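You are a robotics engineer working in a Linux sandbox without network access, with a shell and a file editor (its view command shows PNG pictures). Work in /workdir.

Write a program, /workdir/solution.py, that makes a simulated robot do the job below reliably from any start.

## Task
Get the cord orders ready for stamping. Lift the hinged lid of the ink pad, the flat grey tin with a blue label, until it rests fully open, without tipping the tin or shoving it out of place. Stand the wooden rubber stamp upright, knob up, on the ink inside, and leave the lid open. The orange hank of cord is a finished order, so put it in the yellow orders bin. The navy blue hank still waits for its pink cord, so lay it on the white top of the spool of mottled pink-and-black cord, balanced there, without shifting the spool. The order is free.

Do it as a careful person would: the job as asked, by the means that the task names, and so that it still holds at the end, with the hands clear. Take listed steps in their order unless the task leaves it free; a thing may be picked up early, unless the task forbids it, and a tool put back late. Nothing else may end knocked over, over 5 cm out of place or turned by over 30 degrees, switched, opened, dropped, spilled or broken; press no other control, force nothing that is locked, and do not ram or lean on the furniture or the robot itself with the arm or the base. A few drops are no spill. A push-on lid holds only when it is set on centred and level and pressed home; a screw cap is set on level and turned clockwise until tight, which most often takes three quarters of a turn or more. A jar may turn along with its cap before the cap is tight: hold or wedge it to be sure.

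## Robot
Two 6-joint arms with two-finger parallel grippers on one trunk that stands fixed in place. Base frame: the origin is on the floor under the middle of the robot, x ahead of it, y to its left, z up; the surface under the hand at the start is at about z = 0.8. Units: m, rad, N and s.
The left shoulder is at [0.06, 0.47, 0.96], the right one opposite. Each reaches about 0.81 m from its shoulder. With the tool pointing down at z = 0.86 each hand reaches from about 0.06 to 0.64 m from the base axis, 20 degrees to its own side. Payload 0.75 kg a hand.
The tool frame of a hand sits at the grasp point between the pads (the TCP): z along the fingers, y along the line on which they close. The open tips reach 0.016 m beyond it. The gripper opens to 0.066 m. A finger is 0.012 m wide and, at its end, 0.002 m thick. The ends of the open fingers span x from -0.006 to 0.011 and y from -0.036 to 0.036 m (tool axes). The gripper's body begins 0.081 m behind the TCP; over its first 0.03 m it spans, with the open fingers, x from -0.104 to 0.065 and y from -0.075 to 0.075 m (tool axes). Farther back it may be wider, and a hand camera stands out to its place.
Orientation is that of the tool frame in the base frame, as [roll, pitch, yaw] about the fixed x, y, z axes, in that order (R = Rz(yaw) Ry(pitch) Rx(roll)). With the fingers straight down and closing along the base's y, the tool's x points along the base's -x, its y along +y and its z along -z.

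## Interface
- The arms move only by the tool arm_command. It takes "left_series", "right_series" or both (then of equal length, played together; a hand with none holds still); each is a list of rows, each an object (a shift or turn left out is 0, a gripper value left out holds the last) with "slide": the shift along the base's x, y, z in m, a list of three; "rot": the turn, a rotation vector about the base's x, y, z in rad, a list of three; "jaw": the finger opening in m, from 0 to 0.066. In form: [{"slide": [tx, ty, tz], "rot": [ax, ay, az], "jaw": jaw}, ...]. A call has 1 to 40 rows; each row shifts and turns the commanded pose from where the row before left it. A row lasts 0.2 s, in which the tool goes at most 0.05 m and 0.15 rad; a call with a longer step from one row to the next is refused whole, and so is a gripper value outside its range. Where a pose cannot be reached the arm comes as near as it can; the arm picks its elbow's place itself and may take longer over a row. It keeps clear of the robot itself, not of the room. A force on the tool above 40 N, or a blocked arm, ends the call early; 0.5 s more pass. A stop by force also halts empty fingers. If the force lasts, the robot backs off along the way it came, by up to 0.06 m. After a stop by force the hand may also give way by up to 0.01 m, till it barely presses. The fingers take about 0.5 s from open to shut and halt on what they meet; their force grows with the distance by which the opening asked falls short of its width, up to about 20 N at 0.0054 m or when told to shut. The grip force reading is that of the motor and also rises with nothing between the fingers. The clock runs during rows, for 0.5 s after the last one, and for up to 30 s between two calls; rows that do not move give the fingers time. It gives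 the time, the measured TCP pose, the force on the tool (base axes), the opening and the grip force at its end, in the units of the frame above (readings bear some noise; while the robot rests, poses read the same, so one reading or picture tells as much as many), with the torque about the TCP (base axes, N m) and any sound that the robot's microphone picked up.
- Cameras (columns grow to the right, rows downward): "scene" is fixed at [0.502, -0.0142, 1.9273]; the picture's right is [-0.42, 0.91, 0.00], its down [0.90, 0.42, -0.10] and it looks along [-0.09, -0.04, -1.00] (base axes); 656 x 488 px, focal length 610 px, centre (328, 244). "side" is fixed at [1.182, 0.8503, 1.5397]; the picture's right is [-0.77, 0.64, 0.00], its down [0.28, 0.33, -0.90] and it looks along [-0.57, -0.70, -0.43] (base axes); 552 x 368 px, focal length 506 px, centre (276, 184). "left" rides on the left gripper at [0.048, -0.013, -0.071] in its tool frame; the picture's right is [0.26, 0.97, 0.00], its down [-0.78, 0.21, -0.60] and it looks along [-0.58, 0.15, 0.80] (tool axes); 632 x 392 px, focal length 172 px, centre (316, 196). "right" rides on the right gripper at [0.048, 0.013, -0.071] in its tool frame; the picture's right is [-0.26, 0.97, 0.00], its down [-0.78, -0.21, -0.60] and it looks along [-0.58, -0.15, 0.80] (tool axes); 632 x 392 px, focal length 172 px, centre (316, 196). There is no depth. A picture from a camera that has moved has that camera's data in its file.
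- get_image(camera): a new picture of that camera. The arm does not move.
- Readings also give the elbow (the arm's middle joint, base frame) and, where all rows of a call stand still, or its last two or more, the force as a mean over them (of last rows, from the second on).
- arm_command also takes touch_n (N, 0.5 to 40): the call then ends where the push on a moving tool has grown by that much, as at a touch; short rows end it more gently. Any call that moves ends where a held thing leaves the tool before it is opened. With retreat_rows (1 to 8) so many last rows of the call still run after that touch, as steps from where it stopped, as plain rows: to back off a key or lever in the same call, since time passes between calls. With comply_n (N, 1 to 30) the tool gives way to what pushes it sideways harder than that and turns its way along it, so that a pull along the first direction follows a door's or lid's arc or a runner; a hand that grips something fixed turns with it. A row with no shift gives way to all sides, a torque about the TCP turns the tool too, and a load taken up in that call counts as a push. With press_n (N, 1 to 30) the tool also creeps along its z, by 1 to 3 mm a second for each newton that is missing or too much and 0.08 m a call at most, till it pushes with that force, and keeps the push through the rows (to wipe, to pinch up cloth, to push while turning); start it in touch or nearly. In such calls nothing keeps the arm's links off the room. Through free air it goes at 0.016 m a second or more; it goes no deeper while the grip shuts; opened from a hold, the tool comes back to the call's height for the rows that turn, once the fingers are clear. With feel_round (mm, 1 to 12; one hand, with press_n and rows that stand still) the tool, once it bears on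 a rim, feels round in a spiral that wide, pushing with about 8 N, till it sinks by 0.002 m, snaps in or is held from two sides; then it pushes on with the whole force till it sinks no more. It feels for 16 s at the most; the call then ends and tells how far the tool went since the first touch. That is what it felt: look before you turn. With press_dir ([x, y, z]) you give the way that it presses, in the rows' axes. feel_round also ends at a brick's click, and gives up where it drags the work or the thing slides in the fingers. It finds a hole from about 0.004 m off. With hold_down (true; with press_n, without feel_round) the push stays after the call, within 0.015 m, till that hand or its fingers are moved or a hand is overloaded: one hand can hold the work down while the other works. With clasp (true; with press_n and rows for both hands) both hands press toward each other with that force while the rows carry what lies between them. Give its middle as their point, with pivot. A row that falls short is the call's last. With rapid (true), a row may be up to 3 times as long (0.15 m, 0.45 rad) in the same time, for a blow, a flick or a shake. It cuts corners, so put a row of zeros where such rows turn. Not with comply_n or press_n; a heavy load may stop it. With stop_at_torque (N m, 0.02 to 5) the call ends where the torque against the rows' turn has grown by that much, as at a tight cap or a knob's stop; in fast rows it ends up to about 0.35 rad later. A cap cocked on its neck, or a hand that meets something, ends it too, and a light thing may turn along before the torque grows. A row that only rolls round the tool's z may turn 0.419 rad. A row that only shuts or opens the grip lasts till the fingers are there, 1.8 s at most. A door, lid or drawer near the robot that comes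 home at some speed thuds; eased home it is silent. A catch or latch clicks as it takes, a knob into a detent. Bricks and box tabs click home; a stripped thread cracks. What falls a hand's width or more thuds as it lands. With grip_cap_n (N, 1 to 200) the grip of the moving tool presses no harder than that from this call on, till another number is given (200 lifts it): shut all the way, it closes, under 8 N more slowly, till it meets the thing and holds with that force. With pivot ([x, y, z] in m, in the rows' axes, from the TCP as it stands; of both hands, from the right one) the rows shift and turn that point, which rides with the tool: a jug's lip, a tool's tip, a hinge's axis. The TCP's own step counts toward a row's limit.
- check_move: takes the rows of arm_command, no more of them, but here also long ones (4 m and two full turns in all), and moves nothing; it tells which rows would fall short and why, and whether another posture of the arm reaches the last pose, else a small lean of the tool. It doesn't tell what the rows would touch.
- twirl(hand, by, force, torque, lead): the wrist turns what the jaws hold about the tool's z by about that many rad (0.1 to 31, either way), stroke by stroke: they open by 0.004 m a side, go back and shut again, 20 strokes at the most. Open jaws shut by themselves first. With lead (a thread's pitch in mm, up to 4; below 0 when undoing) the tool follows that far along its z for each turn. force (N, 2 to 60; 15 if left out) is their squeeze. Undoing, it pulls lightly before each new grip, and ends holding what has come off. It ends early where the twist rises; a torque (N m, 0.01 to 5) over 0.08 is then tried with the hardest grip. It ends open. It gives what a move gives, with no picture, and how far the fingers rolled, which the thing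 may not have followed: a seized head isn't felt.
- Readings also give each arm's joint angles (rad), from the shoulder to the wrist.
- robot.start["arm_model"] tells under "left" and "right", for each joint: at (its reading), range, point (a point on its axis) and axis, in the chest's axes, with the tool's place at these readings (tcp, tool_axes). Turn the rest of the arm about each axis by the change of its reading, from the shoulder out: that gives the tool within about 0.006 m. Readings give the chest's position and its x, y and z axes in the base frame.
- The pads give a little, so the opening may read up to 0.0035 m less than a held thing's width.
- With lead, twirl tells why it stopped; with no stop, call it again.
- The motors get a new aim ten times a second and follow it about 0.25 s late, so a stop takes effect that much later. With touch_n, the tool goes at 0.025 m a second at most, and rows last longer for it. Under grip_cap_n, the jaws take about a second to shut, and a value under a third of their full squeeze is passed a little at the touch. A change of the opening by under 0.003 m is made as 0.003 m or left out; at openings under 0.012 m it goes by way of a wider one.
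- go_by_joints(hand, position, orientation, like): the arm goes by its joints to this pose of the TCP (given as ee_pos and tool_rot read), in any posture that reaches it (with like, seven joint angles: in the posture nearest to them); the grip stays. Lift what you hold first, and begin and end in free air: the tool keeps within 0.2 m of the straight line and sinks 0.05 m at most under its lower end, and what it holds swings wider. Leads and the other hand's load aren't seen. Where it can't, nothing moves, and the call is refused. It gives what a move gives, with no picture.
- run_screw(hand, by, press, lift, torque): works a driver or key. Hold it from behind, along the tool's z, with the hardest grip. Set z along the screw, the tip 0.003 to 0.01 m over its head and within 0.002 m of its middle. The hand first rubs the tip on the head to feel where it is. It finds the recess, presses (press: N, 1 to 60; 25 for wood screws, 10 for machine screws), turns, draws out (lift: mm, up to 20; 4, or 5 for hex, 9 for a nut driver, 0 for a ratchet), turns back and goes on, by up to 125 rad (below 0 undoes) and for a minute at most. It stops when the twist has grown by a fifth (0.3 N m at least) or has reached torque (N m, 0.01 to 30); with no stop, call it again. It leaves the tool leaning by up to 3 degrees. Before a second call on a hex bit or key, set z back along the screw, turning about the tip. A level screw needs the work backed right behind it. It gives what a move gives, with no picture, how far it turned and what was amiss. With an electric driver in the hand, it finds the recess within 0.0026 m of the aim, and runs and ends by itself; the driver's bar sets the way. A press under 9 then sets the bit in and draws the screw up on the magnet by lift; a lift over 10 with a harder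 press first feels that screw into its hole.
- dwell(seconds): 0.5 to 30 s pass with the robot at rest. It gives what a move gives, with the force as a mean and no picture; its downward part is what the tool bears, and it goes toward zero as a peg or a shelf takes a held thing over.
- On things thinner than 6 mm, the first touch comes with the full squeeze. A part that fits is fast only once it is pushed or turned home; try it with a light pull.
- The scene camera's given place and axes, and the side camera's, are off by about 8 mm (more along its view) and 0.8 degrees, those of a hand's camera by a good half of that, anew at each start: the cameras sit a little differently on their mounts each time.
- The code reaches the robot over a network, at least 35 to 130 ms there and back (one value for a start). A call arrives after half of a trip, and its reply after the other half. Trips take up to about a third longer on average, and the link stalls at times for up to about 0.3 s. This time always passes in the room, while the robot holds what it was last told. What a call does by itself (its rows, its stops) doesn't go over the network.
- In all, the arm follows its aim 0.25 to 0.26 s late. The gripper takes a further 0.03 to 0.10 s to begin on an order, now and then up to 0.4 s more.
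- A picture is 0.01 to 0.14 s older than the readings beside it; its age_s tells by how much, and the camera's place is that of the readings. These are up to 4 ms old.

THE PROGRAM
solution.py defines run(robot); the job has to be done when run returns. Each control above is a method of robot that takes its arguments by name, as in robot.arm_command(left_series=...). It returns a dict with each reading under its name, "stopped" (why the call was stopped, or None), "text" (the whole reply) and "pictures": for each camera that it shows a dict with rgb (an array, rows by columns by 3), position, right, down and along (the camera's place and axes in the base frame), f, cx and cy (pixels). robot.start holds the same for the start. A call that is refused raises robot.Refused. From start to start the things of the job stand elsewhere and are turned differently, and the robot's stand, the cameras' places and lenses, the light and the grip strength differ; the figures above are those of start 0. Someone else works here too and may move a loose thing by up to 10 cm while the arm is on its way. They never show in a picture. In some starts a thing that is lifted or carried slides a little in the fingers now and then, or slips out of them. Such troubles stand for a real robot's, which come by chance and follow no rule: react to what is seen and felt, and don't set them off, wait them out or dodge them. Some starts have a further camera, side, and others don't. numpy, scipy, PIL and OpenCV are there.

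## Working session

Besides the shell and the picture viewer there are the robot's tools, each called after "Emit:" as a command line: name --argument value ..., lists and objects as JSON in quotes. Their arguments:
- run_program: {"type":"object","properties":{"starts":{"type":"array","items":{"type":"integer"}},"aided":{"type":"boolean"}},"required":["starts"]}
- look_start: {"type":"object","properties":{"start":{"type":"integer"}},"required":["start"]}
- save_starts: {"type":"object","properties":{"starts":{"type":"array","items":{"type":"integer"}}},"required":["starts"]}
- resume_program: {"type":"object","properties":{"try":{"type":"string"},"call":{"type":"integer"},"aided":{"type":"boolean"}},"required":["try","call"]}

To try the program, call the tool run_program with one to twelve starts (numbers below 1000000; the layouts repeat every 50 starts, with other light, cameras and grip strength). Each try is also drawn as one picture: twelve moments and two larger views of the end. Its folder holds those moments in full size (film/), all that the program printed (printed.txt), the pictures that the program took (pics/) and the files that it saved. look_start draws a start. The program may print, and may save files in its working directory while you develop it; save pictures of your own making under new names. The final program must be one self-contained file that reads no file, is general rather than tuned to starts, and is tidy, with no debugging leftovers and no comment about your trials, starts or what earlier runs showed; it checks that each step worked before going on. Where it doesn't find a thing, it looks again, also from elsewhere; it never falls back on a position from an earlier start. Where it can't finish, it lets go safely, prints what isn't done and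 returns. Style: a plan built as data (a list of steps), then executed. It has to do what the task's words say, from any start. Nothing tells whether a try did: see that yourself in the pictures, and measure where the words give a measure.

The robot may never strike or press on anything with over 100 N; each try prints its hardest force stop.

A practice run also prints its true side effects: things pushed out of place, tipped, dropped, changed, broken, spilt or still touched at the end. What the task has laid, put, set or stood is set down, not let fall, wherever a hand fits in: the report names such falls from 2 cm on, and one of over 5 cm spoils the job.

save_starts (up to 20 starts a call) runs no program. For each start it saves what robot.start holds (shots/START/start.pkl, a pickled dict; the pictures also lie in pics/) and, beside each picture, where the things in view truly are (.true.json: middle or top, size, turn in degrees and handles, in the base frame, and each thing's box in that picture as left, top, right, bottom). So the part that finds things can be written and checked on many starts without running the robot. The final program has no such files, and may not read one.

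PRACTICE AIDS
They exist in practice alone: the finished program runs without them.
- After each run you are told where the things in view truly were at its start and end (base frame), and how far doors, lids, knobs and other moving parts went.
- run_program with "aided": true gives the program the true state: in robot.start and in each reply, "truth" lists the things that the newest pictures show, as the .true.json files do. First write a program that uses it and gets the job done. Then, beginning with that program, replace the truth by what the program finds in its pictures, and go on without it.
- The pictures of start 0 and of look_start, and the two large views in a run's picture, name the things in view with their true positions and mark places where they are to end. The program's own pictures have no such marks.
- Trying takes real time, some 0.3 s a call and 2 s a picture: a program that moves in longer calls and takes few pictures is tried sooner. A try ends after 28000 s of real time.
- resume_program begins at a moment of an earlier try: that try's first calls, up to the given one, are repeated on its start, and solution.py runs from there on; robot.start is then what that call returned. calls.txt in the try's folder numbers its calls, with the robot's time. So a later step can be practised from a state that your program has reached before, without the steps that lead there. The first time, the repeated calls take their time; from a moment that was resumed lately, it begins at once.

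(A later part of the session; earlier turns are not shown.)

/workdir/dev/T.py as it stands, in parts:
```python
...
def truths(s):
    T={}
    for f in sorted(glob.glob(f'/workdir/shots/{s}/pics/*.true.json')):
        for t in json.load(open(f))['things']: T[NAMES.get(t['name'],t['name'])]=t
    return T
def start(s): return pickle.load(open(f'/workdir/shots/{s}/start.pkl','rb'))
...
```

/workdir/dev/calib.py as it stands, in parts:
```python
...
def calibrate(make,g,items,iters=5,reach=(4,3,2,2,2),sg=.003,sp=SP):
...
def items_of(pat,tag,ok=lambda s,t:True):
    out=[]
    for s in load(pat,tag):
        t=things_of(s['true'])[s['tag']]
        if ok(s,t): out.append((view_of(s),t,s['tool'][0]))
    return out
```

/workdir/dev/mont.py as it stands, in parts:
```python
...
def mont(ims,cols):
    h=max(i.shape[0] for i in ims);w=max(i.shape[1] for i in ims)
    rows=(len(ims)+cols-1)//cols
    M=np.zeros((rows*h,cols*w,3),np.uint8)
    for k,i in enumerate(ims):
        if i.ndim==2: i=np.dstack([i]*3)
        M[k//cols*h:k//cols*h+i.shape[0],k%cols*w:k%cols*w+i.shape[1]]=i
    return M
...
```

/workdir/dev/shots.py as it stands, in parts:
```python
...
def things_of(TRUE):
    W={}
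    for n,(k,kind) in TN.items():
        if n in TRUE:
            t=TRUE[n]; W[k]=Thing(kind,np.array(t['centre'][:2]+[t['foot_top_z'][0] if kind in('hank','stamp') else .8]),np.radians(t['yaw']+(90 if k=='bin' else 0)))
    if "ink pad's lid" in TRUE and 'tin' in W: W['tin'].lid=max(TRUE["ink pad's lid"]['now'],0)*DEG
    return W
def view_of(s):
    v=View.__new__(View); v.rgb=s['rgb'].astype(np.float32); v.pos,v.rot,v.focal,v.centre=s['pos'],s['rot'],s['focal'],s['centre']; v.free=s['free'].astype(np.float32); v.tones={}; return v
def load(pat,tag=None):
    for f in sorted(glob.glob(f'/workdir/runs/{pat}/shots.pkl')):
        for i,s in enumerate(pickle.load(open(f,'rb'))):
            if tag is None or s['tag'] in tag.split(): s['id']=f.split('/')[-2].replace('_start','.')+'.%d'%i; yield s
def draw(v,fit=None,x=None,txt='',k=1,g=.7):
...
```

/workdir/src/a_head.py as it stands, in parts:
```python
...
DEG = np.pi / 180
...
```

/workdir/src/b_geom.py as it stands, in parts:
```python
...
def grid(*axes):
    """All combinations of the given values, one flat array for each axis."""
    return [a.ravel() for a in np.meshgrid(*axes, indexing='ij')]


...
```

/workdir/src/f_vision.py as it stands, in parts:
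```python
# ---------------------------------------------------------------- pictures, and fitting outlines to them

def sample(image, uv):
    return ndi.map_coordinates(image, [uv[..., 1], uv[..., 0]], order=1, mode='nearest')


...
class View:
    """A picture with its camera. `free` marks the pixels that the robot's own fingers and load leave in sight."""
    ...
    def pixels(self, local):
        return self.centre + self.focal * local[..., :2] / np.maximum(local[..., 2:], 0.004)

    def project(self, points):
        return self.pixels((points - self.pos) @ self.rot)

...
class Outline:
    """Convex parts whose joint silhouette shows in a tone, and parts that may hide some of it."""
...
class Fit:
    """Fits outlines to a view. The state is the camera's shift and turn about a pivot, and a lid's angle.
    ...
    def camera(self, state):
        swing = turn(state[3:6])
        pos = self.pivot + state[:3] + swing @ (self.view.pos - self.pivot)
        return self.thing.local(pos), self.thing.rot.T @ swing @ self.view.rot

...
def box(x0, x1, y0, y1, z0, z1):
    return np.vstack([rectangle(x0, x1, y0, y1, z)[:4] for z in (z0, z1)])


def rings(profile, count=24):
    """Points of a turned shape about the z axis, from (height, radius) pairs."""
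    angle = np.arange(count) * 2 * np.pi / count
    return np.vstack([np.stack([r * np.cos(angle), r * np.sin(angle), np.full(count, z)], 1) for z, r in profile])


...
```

```bash
cd /workdir; cat dev/T.py dev/shots.py dev/calib.py dev/mont.py dev/crop.py dev/t_carry.py dev/t_lid.py; ls shots/0 shots/0/pics; python3 -c "
import json;d=json.load(open('shots/0/pics/000_scene.true.json'));
for t in (d['things'] if isinstance(d,dict) else d): print(t)"
```

```text
import pickle,json,glob,os,numpy as np
NAMES={'ink pad':'tin',"ink pad's lid":'lid','rubber stamp':'stamp','orange hank of cord':'orange','navy blue hank of cord':'navy','order bin':'bin','pink camouflage cord spool':'pink','white cord spool':'white'}
def truths(s):
    T={}
    for f in sorted(glob.glob(f'/workdir/shots/{s}/pics/*.true.json')):
        for t in json.load(open(f))['things']: T[NAMES.get(t['name'],t['name'])]=t
    return T
def start(s): return pickle.load(open(f'/workdir/shots/{s}/start.pkl','rb'))
if __name__=='__main__':
    for s in range(35):
        T=truths(s); d=start(s)
        f=lambda k:'%s(%d,%d,%d)'%(k[0:2],T[k]['centre'][0]*1e3,T[k]['centre'][1]*1e3,T[k].get('yaw',0)) if k in T else k+'?'
        print(s,*[f(k) for k in('tin','stamp','orange','navy','bin','pink','white')],np.round(np.array(d['arm_model']['left']['point'][1])+d['chest position'],3),[k for k in T if k not in NAMES.values()])
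import sys,glob,pickle,time; sys.path.insert(0,'/workdir/dev'); import T
from mont import mont
exec(''.join(open(f).read() for f in sorted(glob.glob('/workdir/src/[a-z]_*.py'))))
np.set_printoptions(precision=3,suppress=True,linewidth=170)
TN={'ink pad':('tin','tin'),'rubber stamp':('stamp','stamp'),'orange hank of cord':('orange','hank'),'navy blue hank of cord':('navy','hank'),'order bin':('bin','bin'),'pink camouflage cord spool':('pink','spool'),'white cord spool':('white','spool')}
def things_of(TRUE):
    W={}
    for n,(k,kind) in TN.items():
        if n in TRUE:
            t=TRUE[n]; W[k]=Thing(kind,np.array(t['centre'][:2]+[t['foot_top_z'][0] if kind in('hank','stamp') else .8]),np.radians(t['yaw']+(90 if k=='bin' else 0)))
    if "ink pad's lid" in TRUE and 'tin' in W: W['tin'].lid=max(TRUE["ink pad's lid"]['now'],0)*DEG
    return W
def view_of(s):
    v=View.__new__(View); v.rgb=s['rgb'].astype(np.float32); v.pos,v.rot,v.focal,v.centre=s['pos'],s['rot'],s['focal'],s['centre']; v.free=s['free'].astype(np.float32); v.tones={}; return v
def load(pat,tag=None):
    for f in sorted(glob.glob(f'/workdir/runs/{pat}/shots.pkl')):
        for i,s in enumerate(pickle.load(open(f,'rb'))):
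            if tag is None or s['tag'] in tag.split(): s['id']=f.split('/')[-2].replace('_start','.')+'.%d'%i; yield s
def draw(v,fit=None,x=None,txt='',k=1,g=.7):
    im=(255*(v.rgb[...,::-1]/255)**g).astype(np.uint8); im=cv2.resize(im,None,fx=k,fy=k,interpolation=cv2.INTER_CUBIC)
    if fit is not None:
        eye,ax=fit.camera(x)
        for (_,P,_,n),col in zip(fit.samples(x),((0,0,255),(0,255,0),(255,0,255))):
            for u in v.pixels((P-eye)@ax):
                if 0<=u[0]<v.free.shape[1] and 0<=u[1]<v.free.shape[0]: cv2.circle(im,tuple(np.round((u+.5)*k-.5).astype(int)),1,col if v.free[int(u[1]),int(u[0])] else (0,255,255),-1)
    cv2.putText(im,txt,(3,14),0,.45,(0,200,0)); return im
exec(open('/workdir/dev/shots.py').read())
SP=np.array([.02,.02,.008,.06,.06,.06,1e-4])
def calibrate(make,g,items,iters=5,reach=(4,3,2,2,2),sg=.003,sp=SP):
    keys=list(g); v0=np.array([g[k] for k in keys]); v=v0.copy(); M=lambda v:make(**dict(zip(keys,v)))
    X=[]
    for view,t,piv in items:
        fit=Fit(view,M(v),t,piv); x=np.r_[np.zeros(6),t.lid]; _,x=fit.search(x,.03,.003,5); X.append(fit.refine(x,np.r_[np.zeros(6),t.lid],sp,(8,5,3))[0])
    for it in range(iters):
        H=np.eye(len(v))/sg**2; b=(v-v0)/sg**2; Q=[]
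        for i,(view,t,piv) in enumerate(items):
            fit=Fit(view,M(v),t,piv); mean=np.r_[np.zeros(6),t.lid]; x,q,n=fit.refine(X[i],mean,sp,(reach[it],)*2); X[i]=x; Q.append(q)
            eye,ax=fit.camera(x); O=M(v)(x[6],eye); tr=[trace(o,lambda p:view.pixels((p-eye)@ax),4) for o in O]
            def uv(v,y):
                e,a=fit.camera(y); return np.vstack([view.pixels((m@np.vstack(o.parts)-e)@a) for (m,n),o in zip(tr,M(v)(x[6],eye))])
            U=uv(v,x); N=np.vstack([n for m,n in tr]); k=np.cumsum([0]+[len(n) for m,n in tr])
            off,st=np.hstack([find_edges(view.tone(o.tone),U[k[j]:k[j+1]],N[k[j]:k[j+1]],reach[it]) for j,o in enumerate(O)])
            w=np.clip(st/6-.25,0,1)*(sample(view.free,U)>.99)/(1+(2*off/reach[it])**2)
            Jg=np.stack([((uv(v+d*1e-5,x)-U)*N).sum(1)*1e5 for d in np.eye(len(v))],1); Jx=np.stack([((uv(v,x+d*1e-5)-U)*N).sum(1)*1e5 for d in np.eye(7)[:6]],1)
            A=Jx.T@(Jx*w[:,None])+np.diag(1/sp[:6]**2); B=Jg.T@(Jx*w[:,None]); bx=Jx.T@(w*-off)+(x-mean)[:6]/sp[:6]**2
            H+=Jg.T@(Jg*w[:,None])-B@np.linalg.solve(A,B.T); b+=Jg.T@(w*-off)-B@np.linalg.solve(A,bx)
        v=v-np.linalg.solve(H,b)
    print('q',np.round(np.mean(Q),2),np.round(np.min(Q),2),{k:round(float(a),4) for k,a in zip(keys,v)}); X=np.array(X); print('mean',X.mean(0)[:6]*[1e3,1e3,1e3,57,57,57],'sd',X.std(0)[:6]*[1e3,1e3,1e3,57,57,57])
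    return M(v),X
def items_of(pat,tag,ok=lambda s,t:True):
    out=[]
    for s in load(pat,tag):
        t=things_of(s['true'])[s['tag']]
        if ok(s,t): out.append((view_of(s),t,s['tool'][0]))
    return out
import sys,cv2,numpy as np
def mont(ims,cols):
    h=max(i.shape[0] for i in ims);w=max(i.shape[1] for i in ims)
    rows=(len(ims)+cols-1)//cols
    M=np.zeros((rows*h,cols*w,3),np.uint8)
    for k,i in enumerate(ims):
        if i.ndim==2: i=np.dstack([i]*3)
        M[k//cols*h:k//cols*h+i.shape[0],k%cols*w:k%cols*w+i.shape[1]]=i
    return M
if __name__=='__main__':
    cv2.imwrite(sys.argv[1],mont([cv2.imread(f) for f in sys.argv[3:]],int(sys.argv[2])))
import sys,cv2,json,numpy as np
sys.path.insert(0,'dev')
from mont import mont
def crops(name,cam,starts,pad=14,size=320):
    out=[]
    for s in starts:
        try: T=json.load(open(f'shots/{s}/pics/000_{cam}.true.json'))['things']
        except: continue
        im=cv2.imread(f'shots/{s}/pics/000_{cam}.png')
        for t in T:
            if t['name']==name:
                l,tp,r,b=t['box'];cx=(l+r)//2;cy=(tp+b)//2;h=max(r-l,b-tp)//2+pad
                c=cv2.getRectSubPix(im,(2*h,2*h),(cx,cy))
                c=cv2.resize(c,(size,size),interpolation=cv2.INTER_CUBIC)
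                c=(255*(c/255.)**0.7).astype(np.uint8)
                cv2.putText(c,f'{s}',(3,15),0,.5,(0,255,0))
                out.append(c)
    return out
if __name__=='__main__':
    o=crops("ink pad",'scene',range(5))+crops("ink pad",'side',range(15))[:10]+crops("ink pad",'left',range(5))[:5]+crops("rubber stamp",'side',range(5))
    cv2.imwrite('/tmp/m.png',mont(o,5))
import sys,time; sys.path.insert(0,'dev'); import T
exec(''.join(open(f'src/{f}.py').read() for f in('a_head','b_geom','c_kin','d_lidplan','e_carryplan')))
exec(open('dev/t_lid.py').read().split("if __name__")[0].split('\n',2)[2])
tl=lambda R:'%d%s'%(round(np.arccos(-R[2,2])/DEG),'+' if R[2,0]<0 else '-')
for s in range(35):
    W=world(s); d=T.start(s); A=[Linkage(d,h) for h in HANDS]; t0=time.time(); o=[]
    for name,goal in(('orange',IN_BIN),('navy',ON_SPOOL),('stamp',ON_INK)):
        if name=='stamp': W['tin'].lid=LID_OPEN
        c=min((plan_carry(a,W,name,goal) for a in A),key=lambda c:c.cost)
        if c.arm:
            Rt=c.put.rot@c.grasp.rot.T; pt=c.put.pos-Rt@c.grasp.pos
            o.append('%s %.1f %s>%s'%(c.arm.hand[0],c.cost,tl(c.grasp.rot),tl(c.put.rot))+(' h%d'%((pt[2]+HANK_RADIUS*(Rt[2,2]-1)-.807)*1e3) if name=='orange' else ''))
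            if name=='navy': W[name]=Thing('hank',pt,np.arctan2(Rt[1,0],Rt[0,0]))
        else: o.append('INF')
        if name=='orange': W.pop(name)
    print(s,' | '.join(o),round(time.time()-t0,1))
import sys,time; sys.path.insert(0,'dev'); import T
exec(''.join(open(f'src/{f}.py').read() for f in('a_head','b_geom','c_kin','d_lidplan')))
np.set_printoptions(precision=3,suppress=True,linewidth=170)
def world(s):
    t=T.truths(s); W={}
    for k,kind in(('tin','tin'),('stamp','stamp'),('orange','hank'),('navy','hank'),('bin','bin'),('pink','spool'),('white','spool')):
        if k in t: W[k]=Thing(kind,np.array(t[k]['centre'][:2]+[.8]),np.radians(t[k]['yaw']+(90 if k=='bin' else 0)))
    return W
if __name__=='__main__':
  for s in range(35):
    W=world(s); W.pop('orange'); W['navy']=Thing('hank',W['pink'].pos+[0,0,.118],-.7); d=T.start(s); A=[Linkage(d,h) for h in HANDS]; t0=time.time()
    f=lambda b:'%.1f %s%d th%s sw%s'%(b.cost,'S' if b.shut else 'o',b.spin/DEG,np.round(b.leans[[0,-1]]/DEG),np.round(b.sways[[0,-1]]/DEG)) if b.cost<99 else 'inf'
    H=min((plan_hook(a,W,0.) for a in A),key=lambda h:h.cost); o=''
    if H.cost>2:
        P=min((plan_pinch(a,W) for a in A),key=lambda h:h.cost); H2=min((plan_hook(a,W,Pinch.lift) for a in A),key=lambda h:h.cost)
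        o='| pinch %.1f l%d s%d f%.1f | %s'%(P.cost,P.lean/DEG,P.sway/DEG,P.follow,f(H2))
    print(s,int(W['tin'].yaw/DEG),'|',f(H),o,round(time.time()-t0,1))
shots/0:
pics
start.pkl

shots/0/pics:
000_left.json
000_left.png
000_left.true.json
000_right.json
000_right.png
000_right.true.json
000_scene.json
000_scene.png
000_scene.true.json
000_side.json
000_side.png
000_side.true.json
{'name': "ink pad's lid", 'centre': [0.343, 0.091, 0.818], 'handles': [[0.339, 0.053, 0.818]], 'moves': 'turns', 'axis': [-1.0, 0.09, 0.0], 'pivot': [0.346, 0.132, 0.817], 'now': -0.0, 'shut_open': [0.0, 130.0], 'box': [384, 220, 447, 290]}
{'name': 'rubber stamp', 'centre': [0.469, 0.25, 0.839], 'size': [0.062, 0.032, 0.078], 'yaw': 72.0, 'tilt': 0, 'foot_top_z': [0.8, 0.878], 'box': [447, 336, 483, 371]}
{'name': 'ink pad', 'centre': [0.343, 0.096, 0.808], 'size': [0.11, 0.076, 0.017], 'yaw': -5.0, 'tilt': 0, 'foot_top_z': [0.8, 0.817], 'box': [385, 223, 445, 290]}
{'name': 'orange hank of cord', 'centre': [0.519, -0.055, 0.815], 'size': [0.134, 0.029, 0.029], 'yaw': -12.0, 'tilt': 0, 'foot_top_z': [0.8, 0.829], 'box': [277, 276, 328, 340]}
{'name': 'order bin', 'centre': [0.591, -0.221, 0.862], 'size': [0.15, 0.235, 0.125], 'yaw': 97.0, 'tilt': 0, 'foot_top_z': [0.8, 0.925], 'handles': [[0.705, -0.207, 0.865]], 'box': [125, 225, 260, 386]}
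{'name': 'navy blue hank of cord', 'centre': [0.4, 0.266, 0.815], 'size': [0.134, 0.029, 0.029], 'yaw': 85.0, 'tilt': 0, 'foot_top_z': [0.8, 0.829], 'box': [452, 299, 525, 347]}
{'name': 'pink camouflage cord spool', 'centre': [0.639, 0.081, 0.859], 'size': [0.092, 0.091, 0.118], 'yaw': -103.0, 'tilt': 0, 'foot_top_z': [0.8, 0.918], 'box': [315, 374, 371, 438]}
{'name': 'white cord spool', 'centre': [0.647, 0.216, 0.856], 'size': [0.1, 0.099, 0.112], 'yaw': -90.0, 'tilt': 0, 'foot_top_z': [0.8, 0.912], 'box': [380, 407, 447, 480]}
```

View /workdir/start0/pics/000_scene.png

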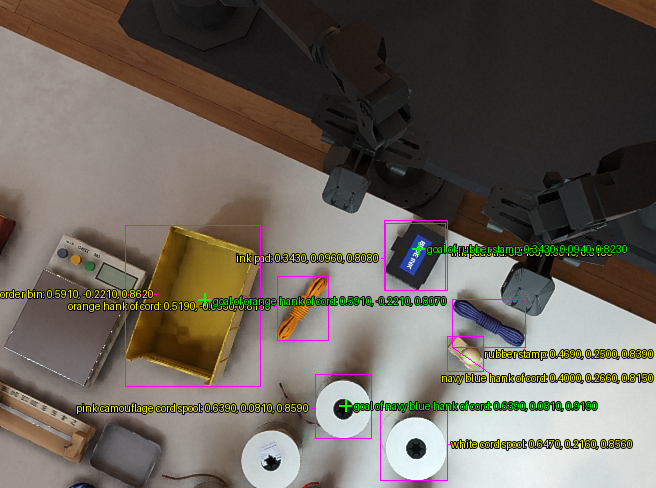

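Emit:
save_starts --starts '[50,51,52,53,54,55,56,57,58,59,60,61,62,63,64,65,66,67,68,69]'

```text
shots/50: start.pkl, pics/000_scene.true.json, pics/000_right.true.json, pics/000_left.true.json, pics/000_side.true.json
shots/51: start.pkl, pics/000_scene.true.json, pics/000_right.true.json, pics/000_left.true.json, pics/000_side.true.json
shots/52: start.pkl, pics/000_scene.true.json, pics/000_right.true.json, pics/000_left.true.json, pics/000_side.true.json
shots/53: start.pkl, pics/000_scene.true.json, pics/000_right.true.json, pics/000_left.true.json, pics/000_side.true.json
shots/54: start.pkl, pics/000_scene.true.json, pics/000_right.true.json, pics/000_left.true.json, pics/000_side.true.json
shots/55: start.pkl, pics/000_scene.true.json, pics/000_right.true.json, pics/000_left.true.json, pics/000_side.true.json
shots/56: start.pkl, pics/000_scene.true.json, pics/000_right.true.json, pics/000_left.true.json, pics/000_side.true.json
shots/57: start.pkl, pics/000_scene.true.json, pics/000_right.true.json, pics/000_left.true.json, pics/000_side.true.json
shots/58: start.pkl, pics/000_scene.true.json, pics/000_right.true.json, pics/000_left.true.json, pics/000_side.true.json
shots/59: start.pkl, pics/000_scene.true.json, pics/000_right.true.json, pics/000_left.true.json, pics/000_side.true.json
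shots/60: start.pkl, pics/000_scene.true.json, pics/000_right.true.json, pics/000_left.true.json, pics/000_side.true.json
shots/61: start.pkl, pics/000_scene.true.json, pics/000_right.true.json, pics/000_left.true.json, pics/000_side.true.json
shots/62: start.pkl, pics/000_scene.true.json, pics/000_right.true.json, pics/000_left.true.json, pics/000_side.true.json
shots/63: start.pkl, pics/000_scene.true.json, pics/000_right.true.json, pics/000_left.true.json, pics/000_side.true.json
shots/64: start.pkl, pics/000_scene.true.json, pics/000_right.true.json, pics/000_left.true.json, pics/000_side.true.json
shots/65: start.pkl, pics/000_scene.true.json, pics/000_right.true.json, pics/000_left.true.json, pics/000_side.true.json
shots/66: start.pkl, pics/000_scene.true.json, pics/000_right.true.json, pics/000_left.true.json, pics/000_side.true.json
shots/67: start.pkl, pics/000_scene.true.json, pics/000_right.true.json, pics/000_left.true.json, pics/000_side.true.json
shots/68: start.pkl, pics/000_scene.true.json, pics/000_right.true.json, pics/000_left.true.json, pics/000_side.true.json
shots/69: start.pkl, pics/000_scene.true.json, pics/000_right.true.json, pics/000_left.true.json, pics/000_side.true.json
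```

Emit:
save_starts --starts '[70,71,72,73,74,75,76,77,78,79,80,81,82,83,84]'

```text
shots/70: start.pkl, pics/000_scene.true.json, pics/000_right.true.json, pics/000_left.true.json, pics/000_side.true.json
shots/71: start.pkl, pics/000_scene.true.json, pics/000_right.true.json, pics/000_left.true.json, pics/000_side.true.json
shots/72: start.pkl, pics/000_scene.true.json, pics/000_right.true.json, pics/000_left.true.json, pics/000_side.true.json
shots/73: start.pkl, pics/000_scene.true.json, pics/000_right.true.json, pics/000_left.true.json, pics/000_side.true.json
shots/74: start.pkl, pics/000_scene.true.json, pics/000_right.true.json, pics/000_left.true.json, pics/000_side.true.json
shots/75: start.pkl, pics/000_scene.true.json, pics/000_right.true.json, pics/000_left.true.json, pics/000_side.true.json
shots/76: start.pkl, pics/000_scene.true.json, pics/000_right.true.json, pics/000_left.true.json, pics/000_side.true.json
shots/77: start.pkl, pics/000_scene.true.json, pics/000_right.true.json, pics/000_left.true.json, pics/000_side.true.json
shots/78: start.pkl, pics/000_scene.true.json, pics/000_right.true.json, pics/000_left.true.json, pics/000_side.true.json
shots/79: start.pkl, pics/000_scene.true.json, pics/000_right.true.json, pics/000_left.true.json, pics/000_side.true.json
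shots/80: start.pkl, pics/000_scene.true.json, pics/000_right.true.json, pics/000_left.true.json, pics/000_side.true.json
shots/81: start.pkl, pics/000_scene.true.json, pics/000_right.true.json, pics/000_left.true.json, pics/000_side.true.json
shots/82: start.pkl, pics/000_scene.true.json, pics/000_right.true.json, pics/000_left.true.json, pics/000_side.true.json
shots/83: start.pkl, pics/000_scene.true.json, pics/000_right.true.json, pics/000_left.true.json, pics/000_side.true.json
shots/84: start.pkl, pics/000_scene.true.json, pics/000_right.true.json, pics/000_left.true.json, pics/000_side.true.json
```

```bash
cd /workdir; cat > dev/t_map.py <<'E'
exec(open('/workdir/dev/shots.py').read())
def planview(v,h=.8,c=.002):
    x,y=np.meshgrid(np.arange(.16,.76,c),np.arange(-.42,.52,c),indexing='ij')
    uv=v.project(np.stack([x,y,0*x+h],-1)).astype(np.float32)
    return cv2.remap(v.rgb,uv[...,0],uv[...,1],cv2.INTER_LINEAR)
if __name__=='__main__':
    o=[]
    for s in map(int,sys.argv[1:]):
        im=planview(View(T.start(s)['pictures']['scene']),c=.0025)[...,::-1].astype(np.uint8).copy(); cv2.putText(im,str(s),(3,15),0,.5,(0,255,0)); o.append(im)
    cv2.imwrite('/tmp/m.png',mont(o,4))
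E
python3 dev/t_map.py 50 51 52 53 54 55 56 57 58 59 60 61 62 63 64 65 66 67 68 69; python3 -c "
import sys;sys.path.insert(0,'dev');import T
for s in (3,53,17,67): t=T.truths(s);print(s,[(k,t[k]['centre'][:2],t[k].get('yaw')) for k in ('tin','stamp','navy')])"
```

```text
3 [('tin', [0.275, 0.049], 162.0), ('stamp', [0.46, 0.209], 56.0), ('navy', [0.306, 0.251], 77.0)]
53 [('tin', [0.275, 0.049], 162.0), ('stamp', [0.46, 0.209], 56.0), ('navy', [0.306, 0.251], 77.0)]
17 [('tin', [0.419, 0.128], 109.0), ('stamp', [0.372, 0.28], 108.0), ('navy', [0.385, 0.387], 13.0)]
67 [('tin', [0.419, 0.128], 109.0), ('stamp', [0.372, 0.28], 108.0), ('navy', [0.385, 0.387], 13.0)]
```

View /tmp/m.png

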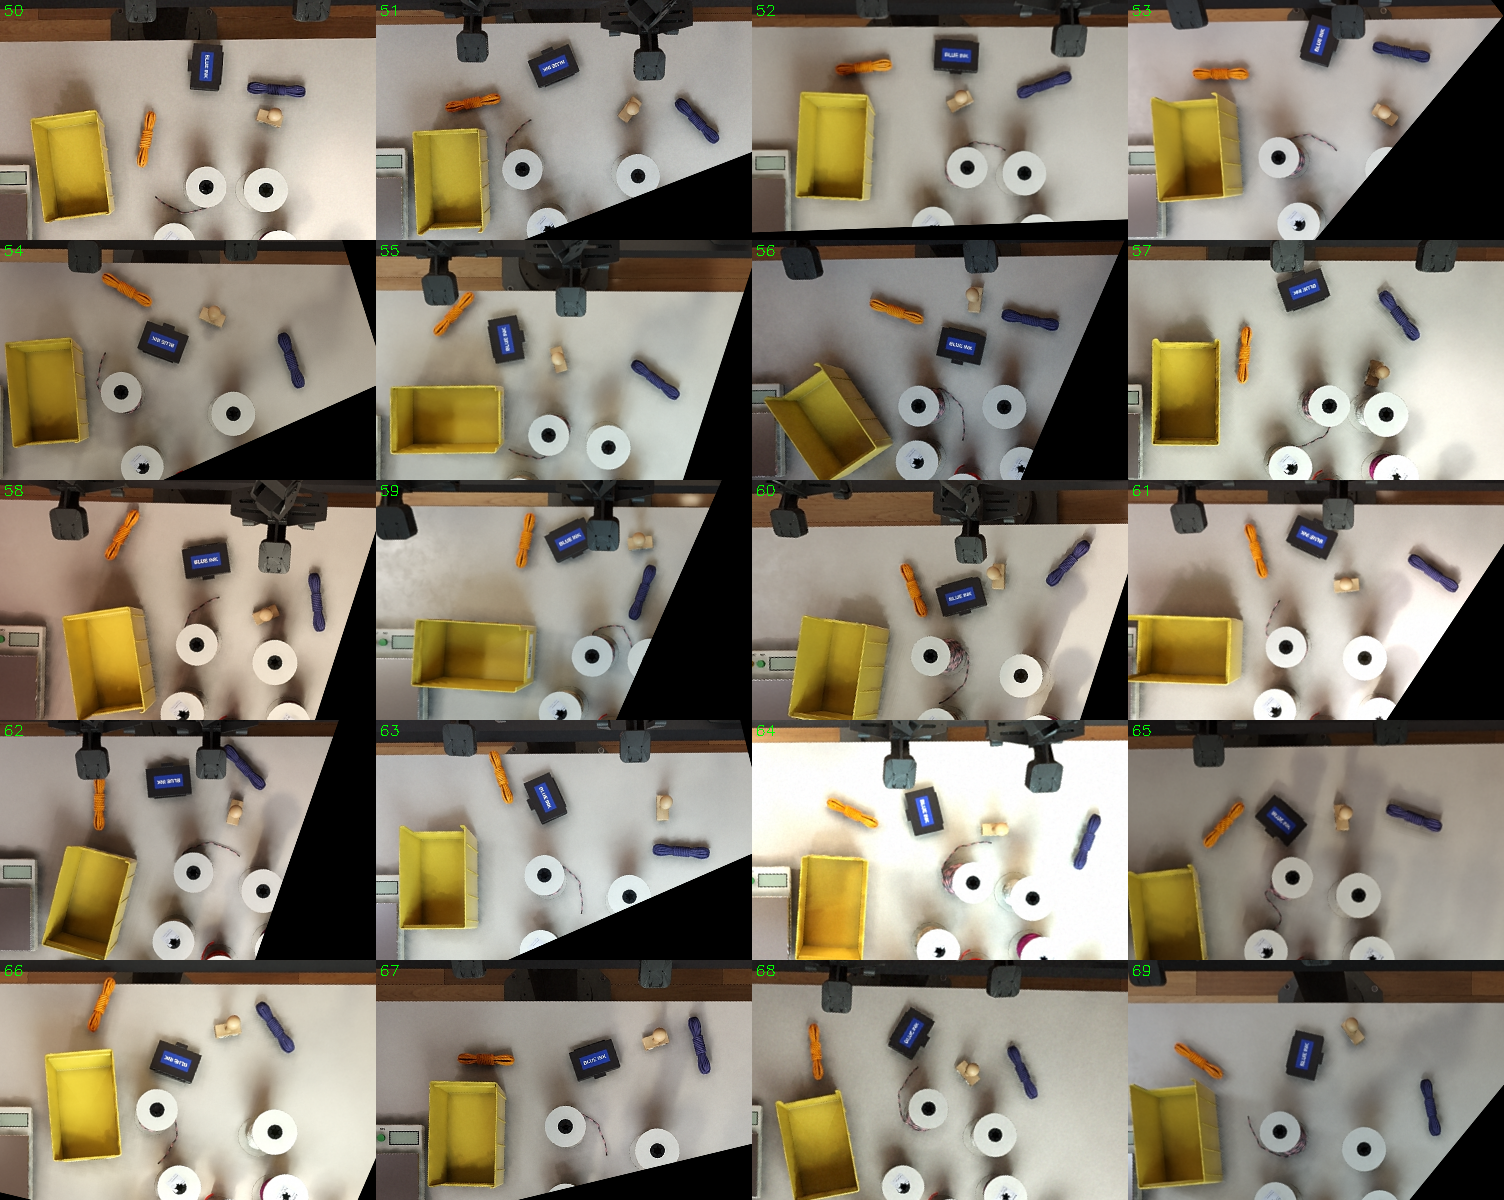

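```bash
cd /workdir; cat > /tmp/a.py <<'E'
exec(open('/workdir/dev/t_map.py').read().split("if __name__")[0])
o=[];S=list(load('00[78]*','scene')); print(len(S),[s['id'] for s in S])
for s in S:
    W=things_of(s['true'])
    if W['tin'].lid>.2:
        v=view_of(s); u=v.project(W['tin'].pos); c=cv2.getRectSubPix(v.rgb,(100,100),tuple(map(float,u))); c=cv2.resize(c,None,fx=2.4,fy=2.4,interpolation=cv2.INTER_CUBIC)[...,::-1].clip(0,255).astype(np.uint8).copy(); cv2.putText(c,s['id']+' %d'%(W['tin'].lid/DEG),(3,15),0,.5,(0,255,0)); o.append(c)
last={s['id'].rsplit('.',1)[0]:s for s in S}
for s in list(last.values())[:7]:
    W=things_of(s['true'])
    for k in('pink','bin'):
        v=view_of(s); u=v.project(W[k].pos+[0,0,.1]); n=100 if k=='pink' else 170; c=cv2.getRectSubPix(v.rgb,(n,n),tuple(map(float,u))); o.append(cv2.resize(c,(240,240),interpolation=cv2.INTER_CUBIC)[...,::-1].clip(0,255).astype(np.uint8))
cv2.imwrite('/tmp/m.png',mont(o,6))
E
python3 /tmp/a.py | cut -c1-200
```

```text
40 ['007.1.0', '007.1.3', '007.1.6', '007.1.11', '007.1.15', '007.2.0', '007.2.4', '007.2.7', '007.2.11', '007.2.16', '007.2.20', '008.0.0', '008.0.4', '008.0.8', '008.0.13', '008.0.17', '008.26.0', '
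```

View /tmp/m.png

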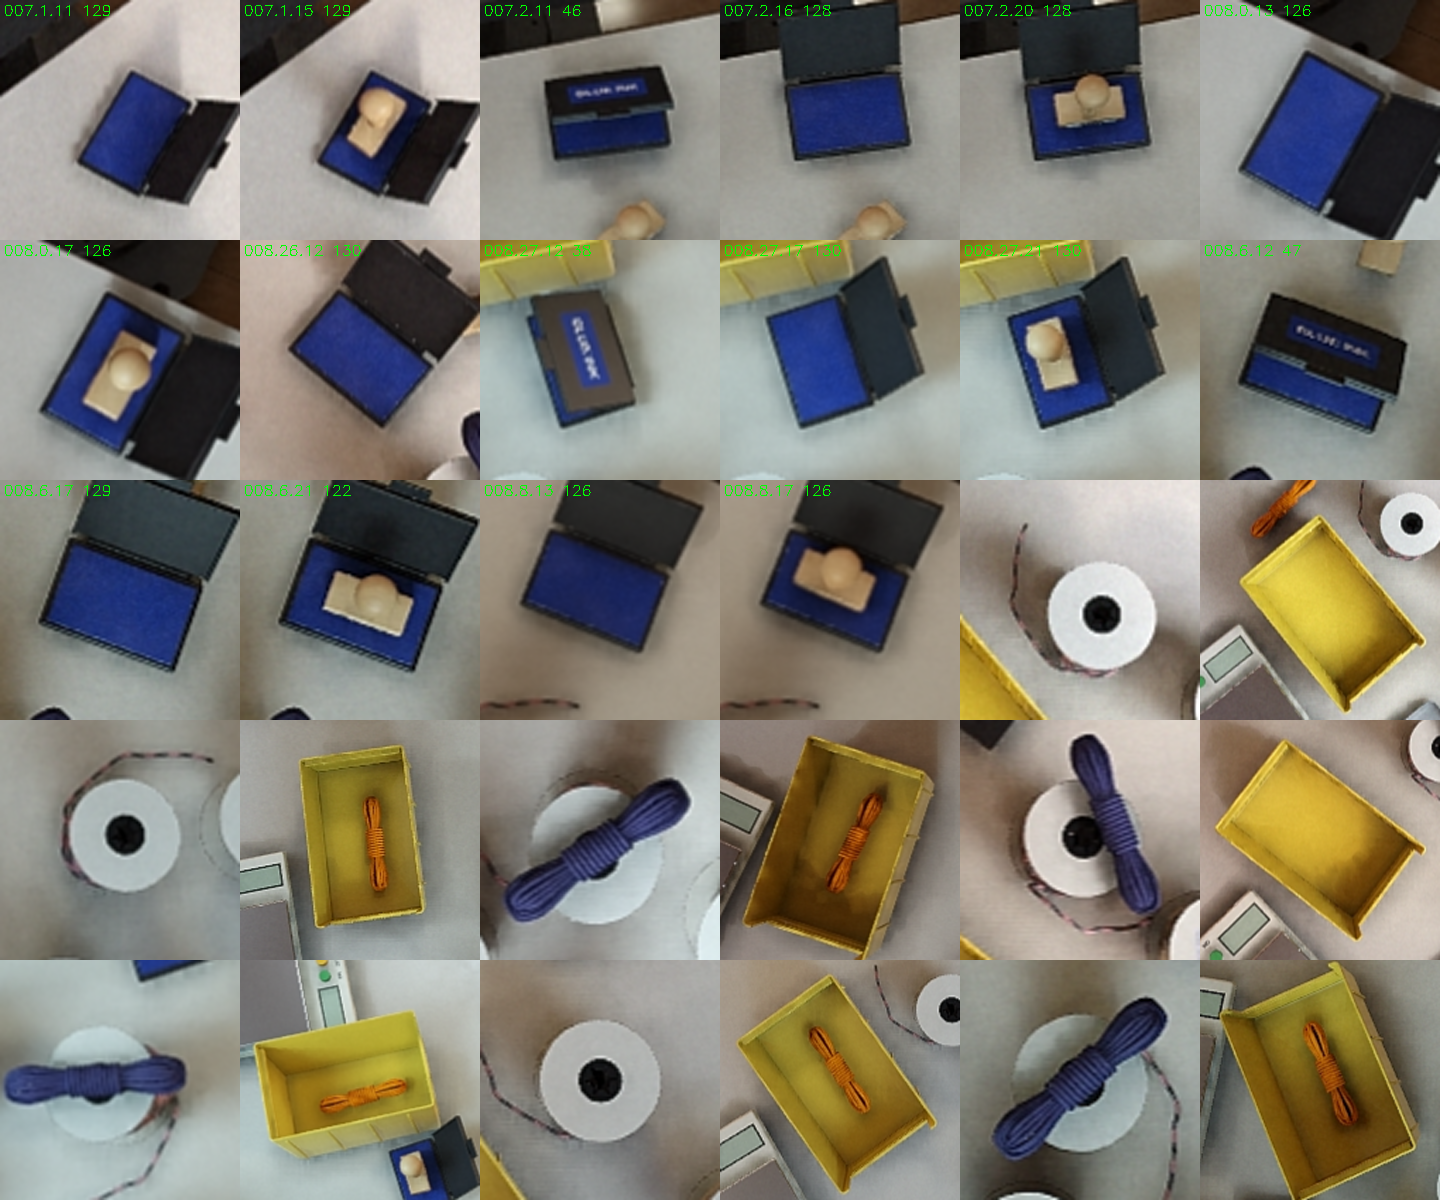

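```bash
cd /workdir; cat > /tmp/a.py <<'E'
exec(open('/workdir/dev/shots.py').read())
import json
R={}
for s in list(range(35))+list(range(50,85)):
    v=View(T.start(s)['pictures']['scene']); tt={T.NAMES.get(t['name']):t for t in json.load(open(f'shots/{s}/pics/000_scene.true.json'))['things']}
    x,y=grid(np.arange(.3,.6,.01),np.arange(-.3,.35,.01)); uv=v.project(np.stack([x,y,0*x+.8],1)); tab=np.median([sample(v.rgb[...,c],uv) for c in range(3)],1)
    im=ndi.gaussian_filter(v.rgb,(1,1,0))/tab; L=np.log(im+.05)
    R.setdefault('table',[]).append(tab)
    def at(k,f=None,r=2):
        l,t,rr,b=tt[k]['box']; cx,cy=(l+rr)//2,(t+b)//2; P=L[cy-r:cy+r+1,cx-r:cx+r+1].reshape(-1,3); F=np.stack([P[:,0]-P[:,1],P[:,1]-P[:,2],P.max(1)],1)
        if f: F=F[np.argsort(-f(F))[:len(F)//4]]
        return np.median(F,0)
    for k in('orange','navy','stamp'):
        if k in tt: R.setdefault(k,[]).append(at(k))
    R.setdefault('label',[]).append(at('tin',lambda F:-F[:,1],8)); R.setdefault('lid',[]).append(at('tin',lambda F:-F[:,2],20))
    R.setdefault('binred',[]).append(at('bin',lambda F:F[:,0],35)); R.setdefault('bin',[]).append(at('bin',None,35)); R.setdefault('hole',[]).append(at('pink',lambda F:-F[:,2],9))
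for k,a in R.items(): a=np.array(a); print(k,len(a),*[np.percentile(a[:,c],[0,5,50,95,100]).round(2) for c in range(3)])
E
python3 /tmp/a.py
```

```text
table 70 [111.57 138.69 162.92 203.1  252.49] [101.9  128.84 156.29 190.91 244.66] [ 89.82 116.97 144.55 179.85 226.26]
orange 70 [0.16 0.35 0.49 0.75 0.83] [0.96 1.27 1.62 1.81 1.91] [-0.62 -0.17  0.21  0.33  0.37]
navy 70 [-0.18 -0.11 -0.06  0.04  0.07] [-0.76 -0.64 -0.57 -0.51 -0.08] [-0.84 -0.72 -0.47 -0.15 -0.01]
stamp 70 [-0.03  0.02  0.09  0.15  0.26] [0.05 0.11 0.19 0.29 0.34] [-0.66 -0.08  0.18  0.32  0.52]
label 70 [-0.52 -0.49 -0.38  0.    0.04] [-1.07 -1.   -0.87 -0.08 -0.04] [-1.39 -1.21  0.05  0.2   0.33]
lid 70 [-0.08 -0.03  0.02  0.05  0.07] [-0.16 -0.12 -0.06 -0.02  0.  ] [-1.7  -1.44 -1.23 -1.02 -0.85]
binred 70 [0.09 0.12 0.32 0.41 0.5 ] [1.04 1.09 1.36 1.62 1.84] [-0.79 -0.66 -0.42  0.03  0.1 ]
bin 70 [0.06 0.07 0.14 0.24 0.35] [0.92 1.   1.15 1.25 1.39] [-0.45 -0.26 -0.08  0.13  0.21]
hole 70 [-0.19 -0.08 -0.01  0.07  0.12] [-0.21 -0.11 -0.04  0.04  0.33] [-2.6  -2.46 -2.08 -1.72 -1.25]
```

```bash
cd /workdir; python3 dev/mont.py /tmp/m.png 2 shots/53/pics/000_left.png shots/59/pics/000_left.png shots/64/pics/000_left.png shots/57/pics/000_right.png; python3 -c "
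import sys;sys.path.insert(0,'dev');import T,numpy as np
A=np.array([np.r_[d['left_ee_pos'],d['right_ee_pos'],np.cos(d['left_tool_rot'])] for d in map(T.start,range(35))]);print(A.min(0).round(2),A.max(0).round(2))"
```

```text
[ 0.26  0.07  1.11  0.26 -0.47  1.11 -1.    1.   -1.  ] [ 0.32  0.27  1.16  0.31 -0.03  1.16 -1.    1.   -1.  ]
```

View /tmp/m.png

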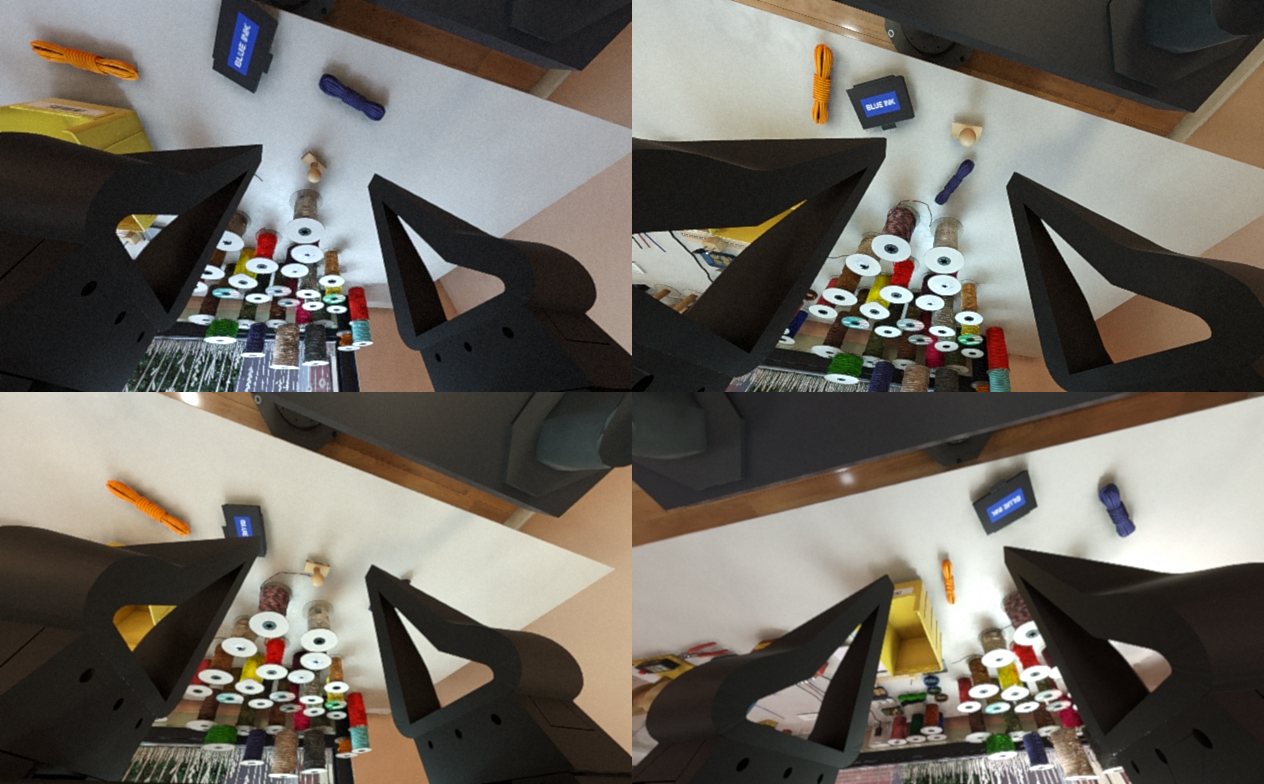

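```bash
cd /workdir; cat > dev/t_models.py <<'E'
exec(open('/workdir/dev/calib.py').read())
def hank_make(tone):
    def make(r0=.011,x0=.02,r1=.009,r2=.0135,x2=.046,r3=.0125,x3=.059,r4=.006,x4=.0665,zc=.0145,**k):
        A=lambda p:rings(p,12)[:,[2,0,1]]+[0,0,zc]
        end=[(x0,r1),(x2,r2),(x3,r3),(x4,r4)]
        parts=[A([(-x0,r0),(x0,r0)]),A(end),A([(-x,r) for x,r in end])]
        return lambda a,e:[Outline(tone,parts)]
    return make
def stamp_make(bx=.031,by=.016,bz=.022,r0=.008,z1=.048,r1=.009,z2=.056,r2=.0135,z3=.064,r3=.015,z4=.072,r4=.0115,z5=.0775,r5=.004):
    parts=[box(-bx,bx,-by,by,0,bz),rings([(bz,r0),(z1,r0)],12),rings([(z1,r1),(z2,r2),(z3,r3),(z4,r4),(z5,r5)],16)]
    return lambda a,e:[Outline('wood',parts)]
def show(M,items,X,n=8,k=1.5,name='/tmp/m.png',size=200):
    o=[]
    for i in np.linspace(0,len(items)-1,n).astype(int):
        v,t,p=items[i]; fit=Fit(v,M,t,p); im=draw(v,fit,X[i],k=k); e,a=fit.camera(X[i]); u=v.pixels((np.array([0,0,.03])-e)@a)
        o.append(cv2.getRectSubPix(im,(int(size*k),)*2,tuple(map(float,u*k))))
    return o
if __name__=='__main__':
    import inspect
    o=[]
    for tag,tone in(('orange','orange'),('navy','blue')):
        I=items_of('00[78]*',tag,lambda s,t:s['load'] is None); mk=hank_make(tone)
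        M,X=calibrate(mk,dict(r0=.011,x0=.02,r1=.009,r2=.0135,r3=.0125,r4=.006,x4=.0665),I,sg=.002); o+=show(M,I,X,5)
    I=items_of('00[78]*','stamp',lambda s,t:s['load'] is None)
    M,X=calibrate(stamp_make,dict(bx=.031,by=.016,bz=.022,r0=.008,r1=.009,r2=.0135,r3=.015,r4=.0115,z5=.0775),I,sg=.002); o+=show(M,I,X,5)
    cv2.imwrite('/tmp/m.png',mont(o,5))
E
python3 dev/t_models.py
```

```text
q 0.81 0.39 {'r0': 0.0123, 'x0': 0.0187, 'r1': 0.0086, 'r2': 0.0129, 'r3': 0.0114, 'r4': 0.0061, 'x4': 0.0657}
mean [-0.238  1.687 -4.045  0.956 -1.101 -0.125] sd [5.471 9.061 4.694 3.45  2.043 2.558]
q 0.54 0.27 {'r0': 0.0118, 'x0': 0.0197, 'r1': 0.0094, 'r2': 0.0135, 'r3': 0.013, 'r4': 0.0099, 'x4': 0.0637}
mean [-5.914 -2.292 -3.013  0.227  0.273 -0.627] sd [11.321 19.016  6.607  4.387  3.465  2.402]
q 0.78 0.3 {'bx': 0.0313, 'by': 0.015, 'bz': 0.0162, 'r0': 0.009, 'r1': 0.009, 'r2': 0.0158, 'r3': 0.0157, 'r4': 0.0127, 'z5': 0.0786}
mean [-2.865 -0.949  0.068 -0.173 -1.166 -1.813] sd [4.359 4.194 3.405 1.986 2.247 3.016]
```

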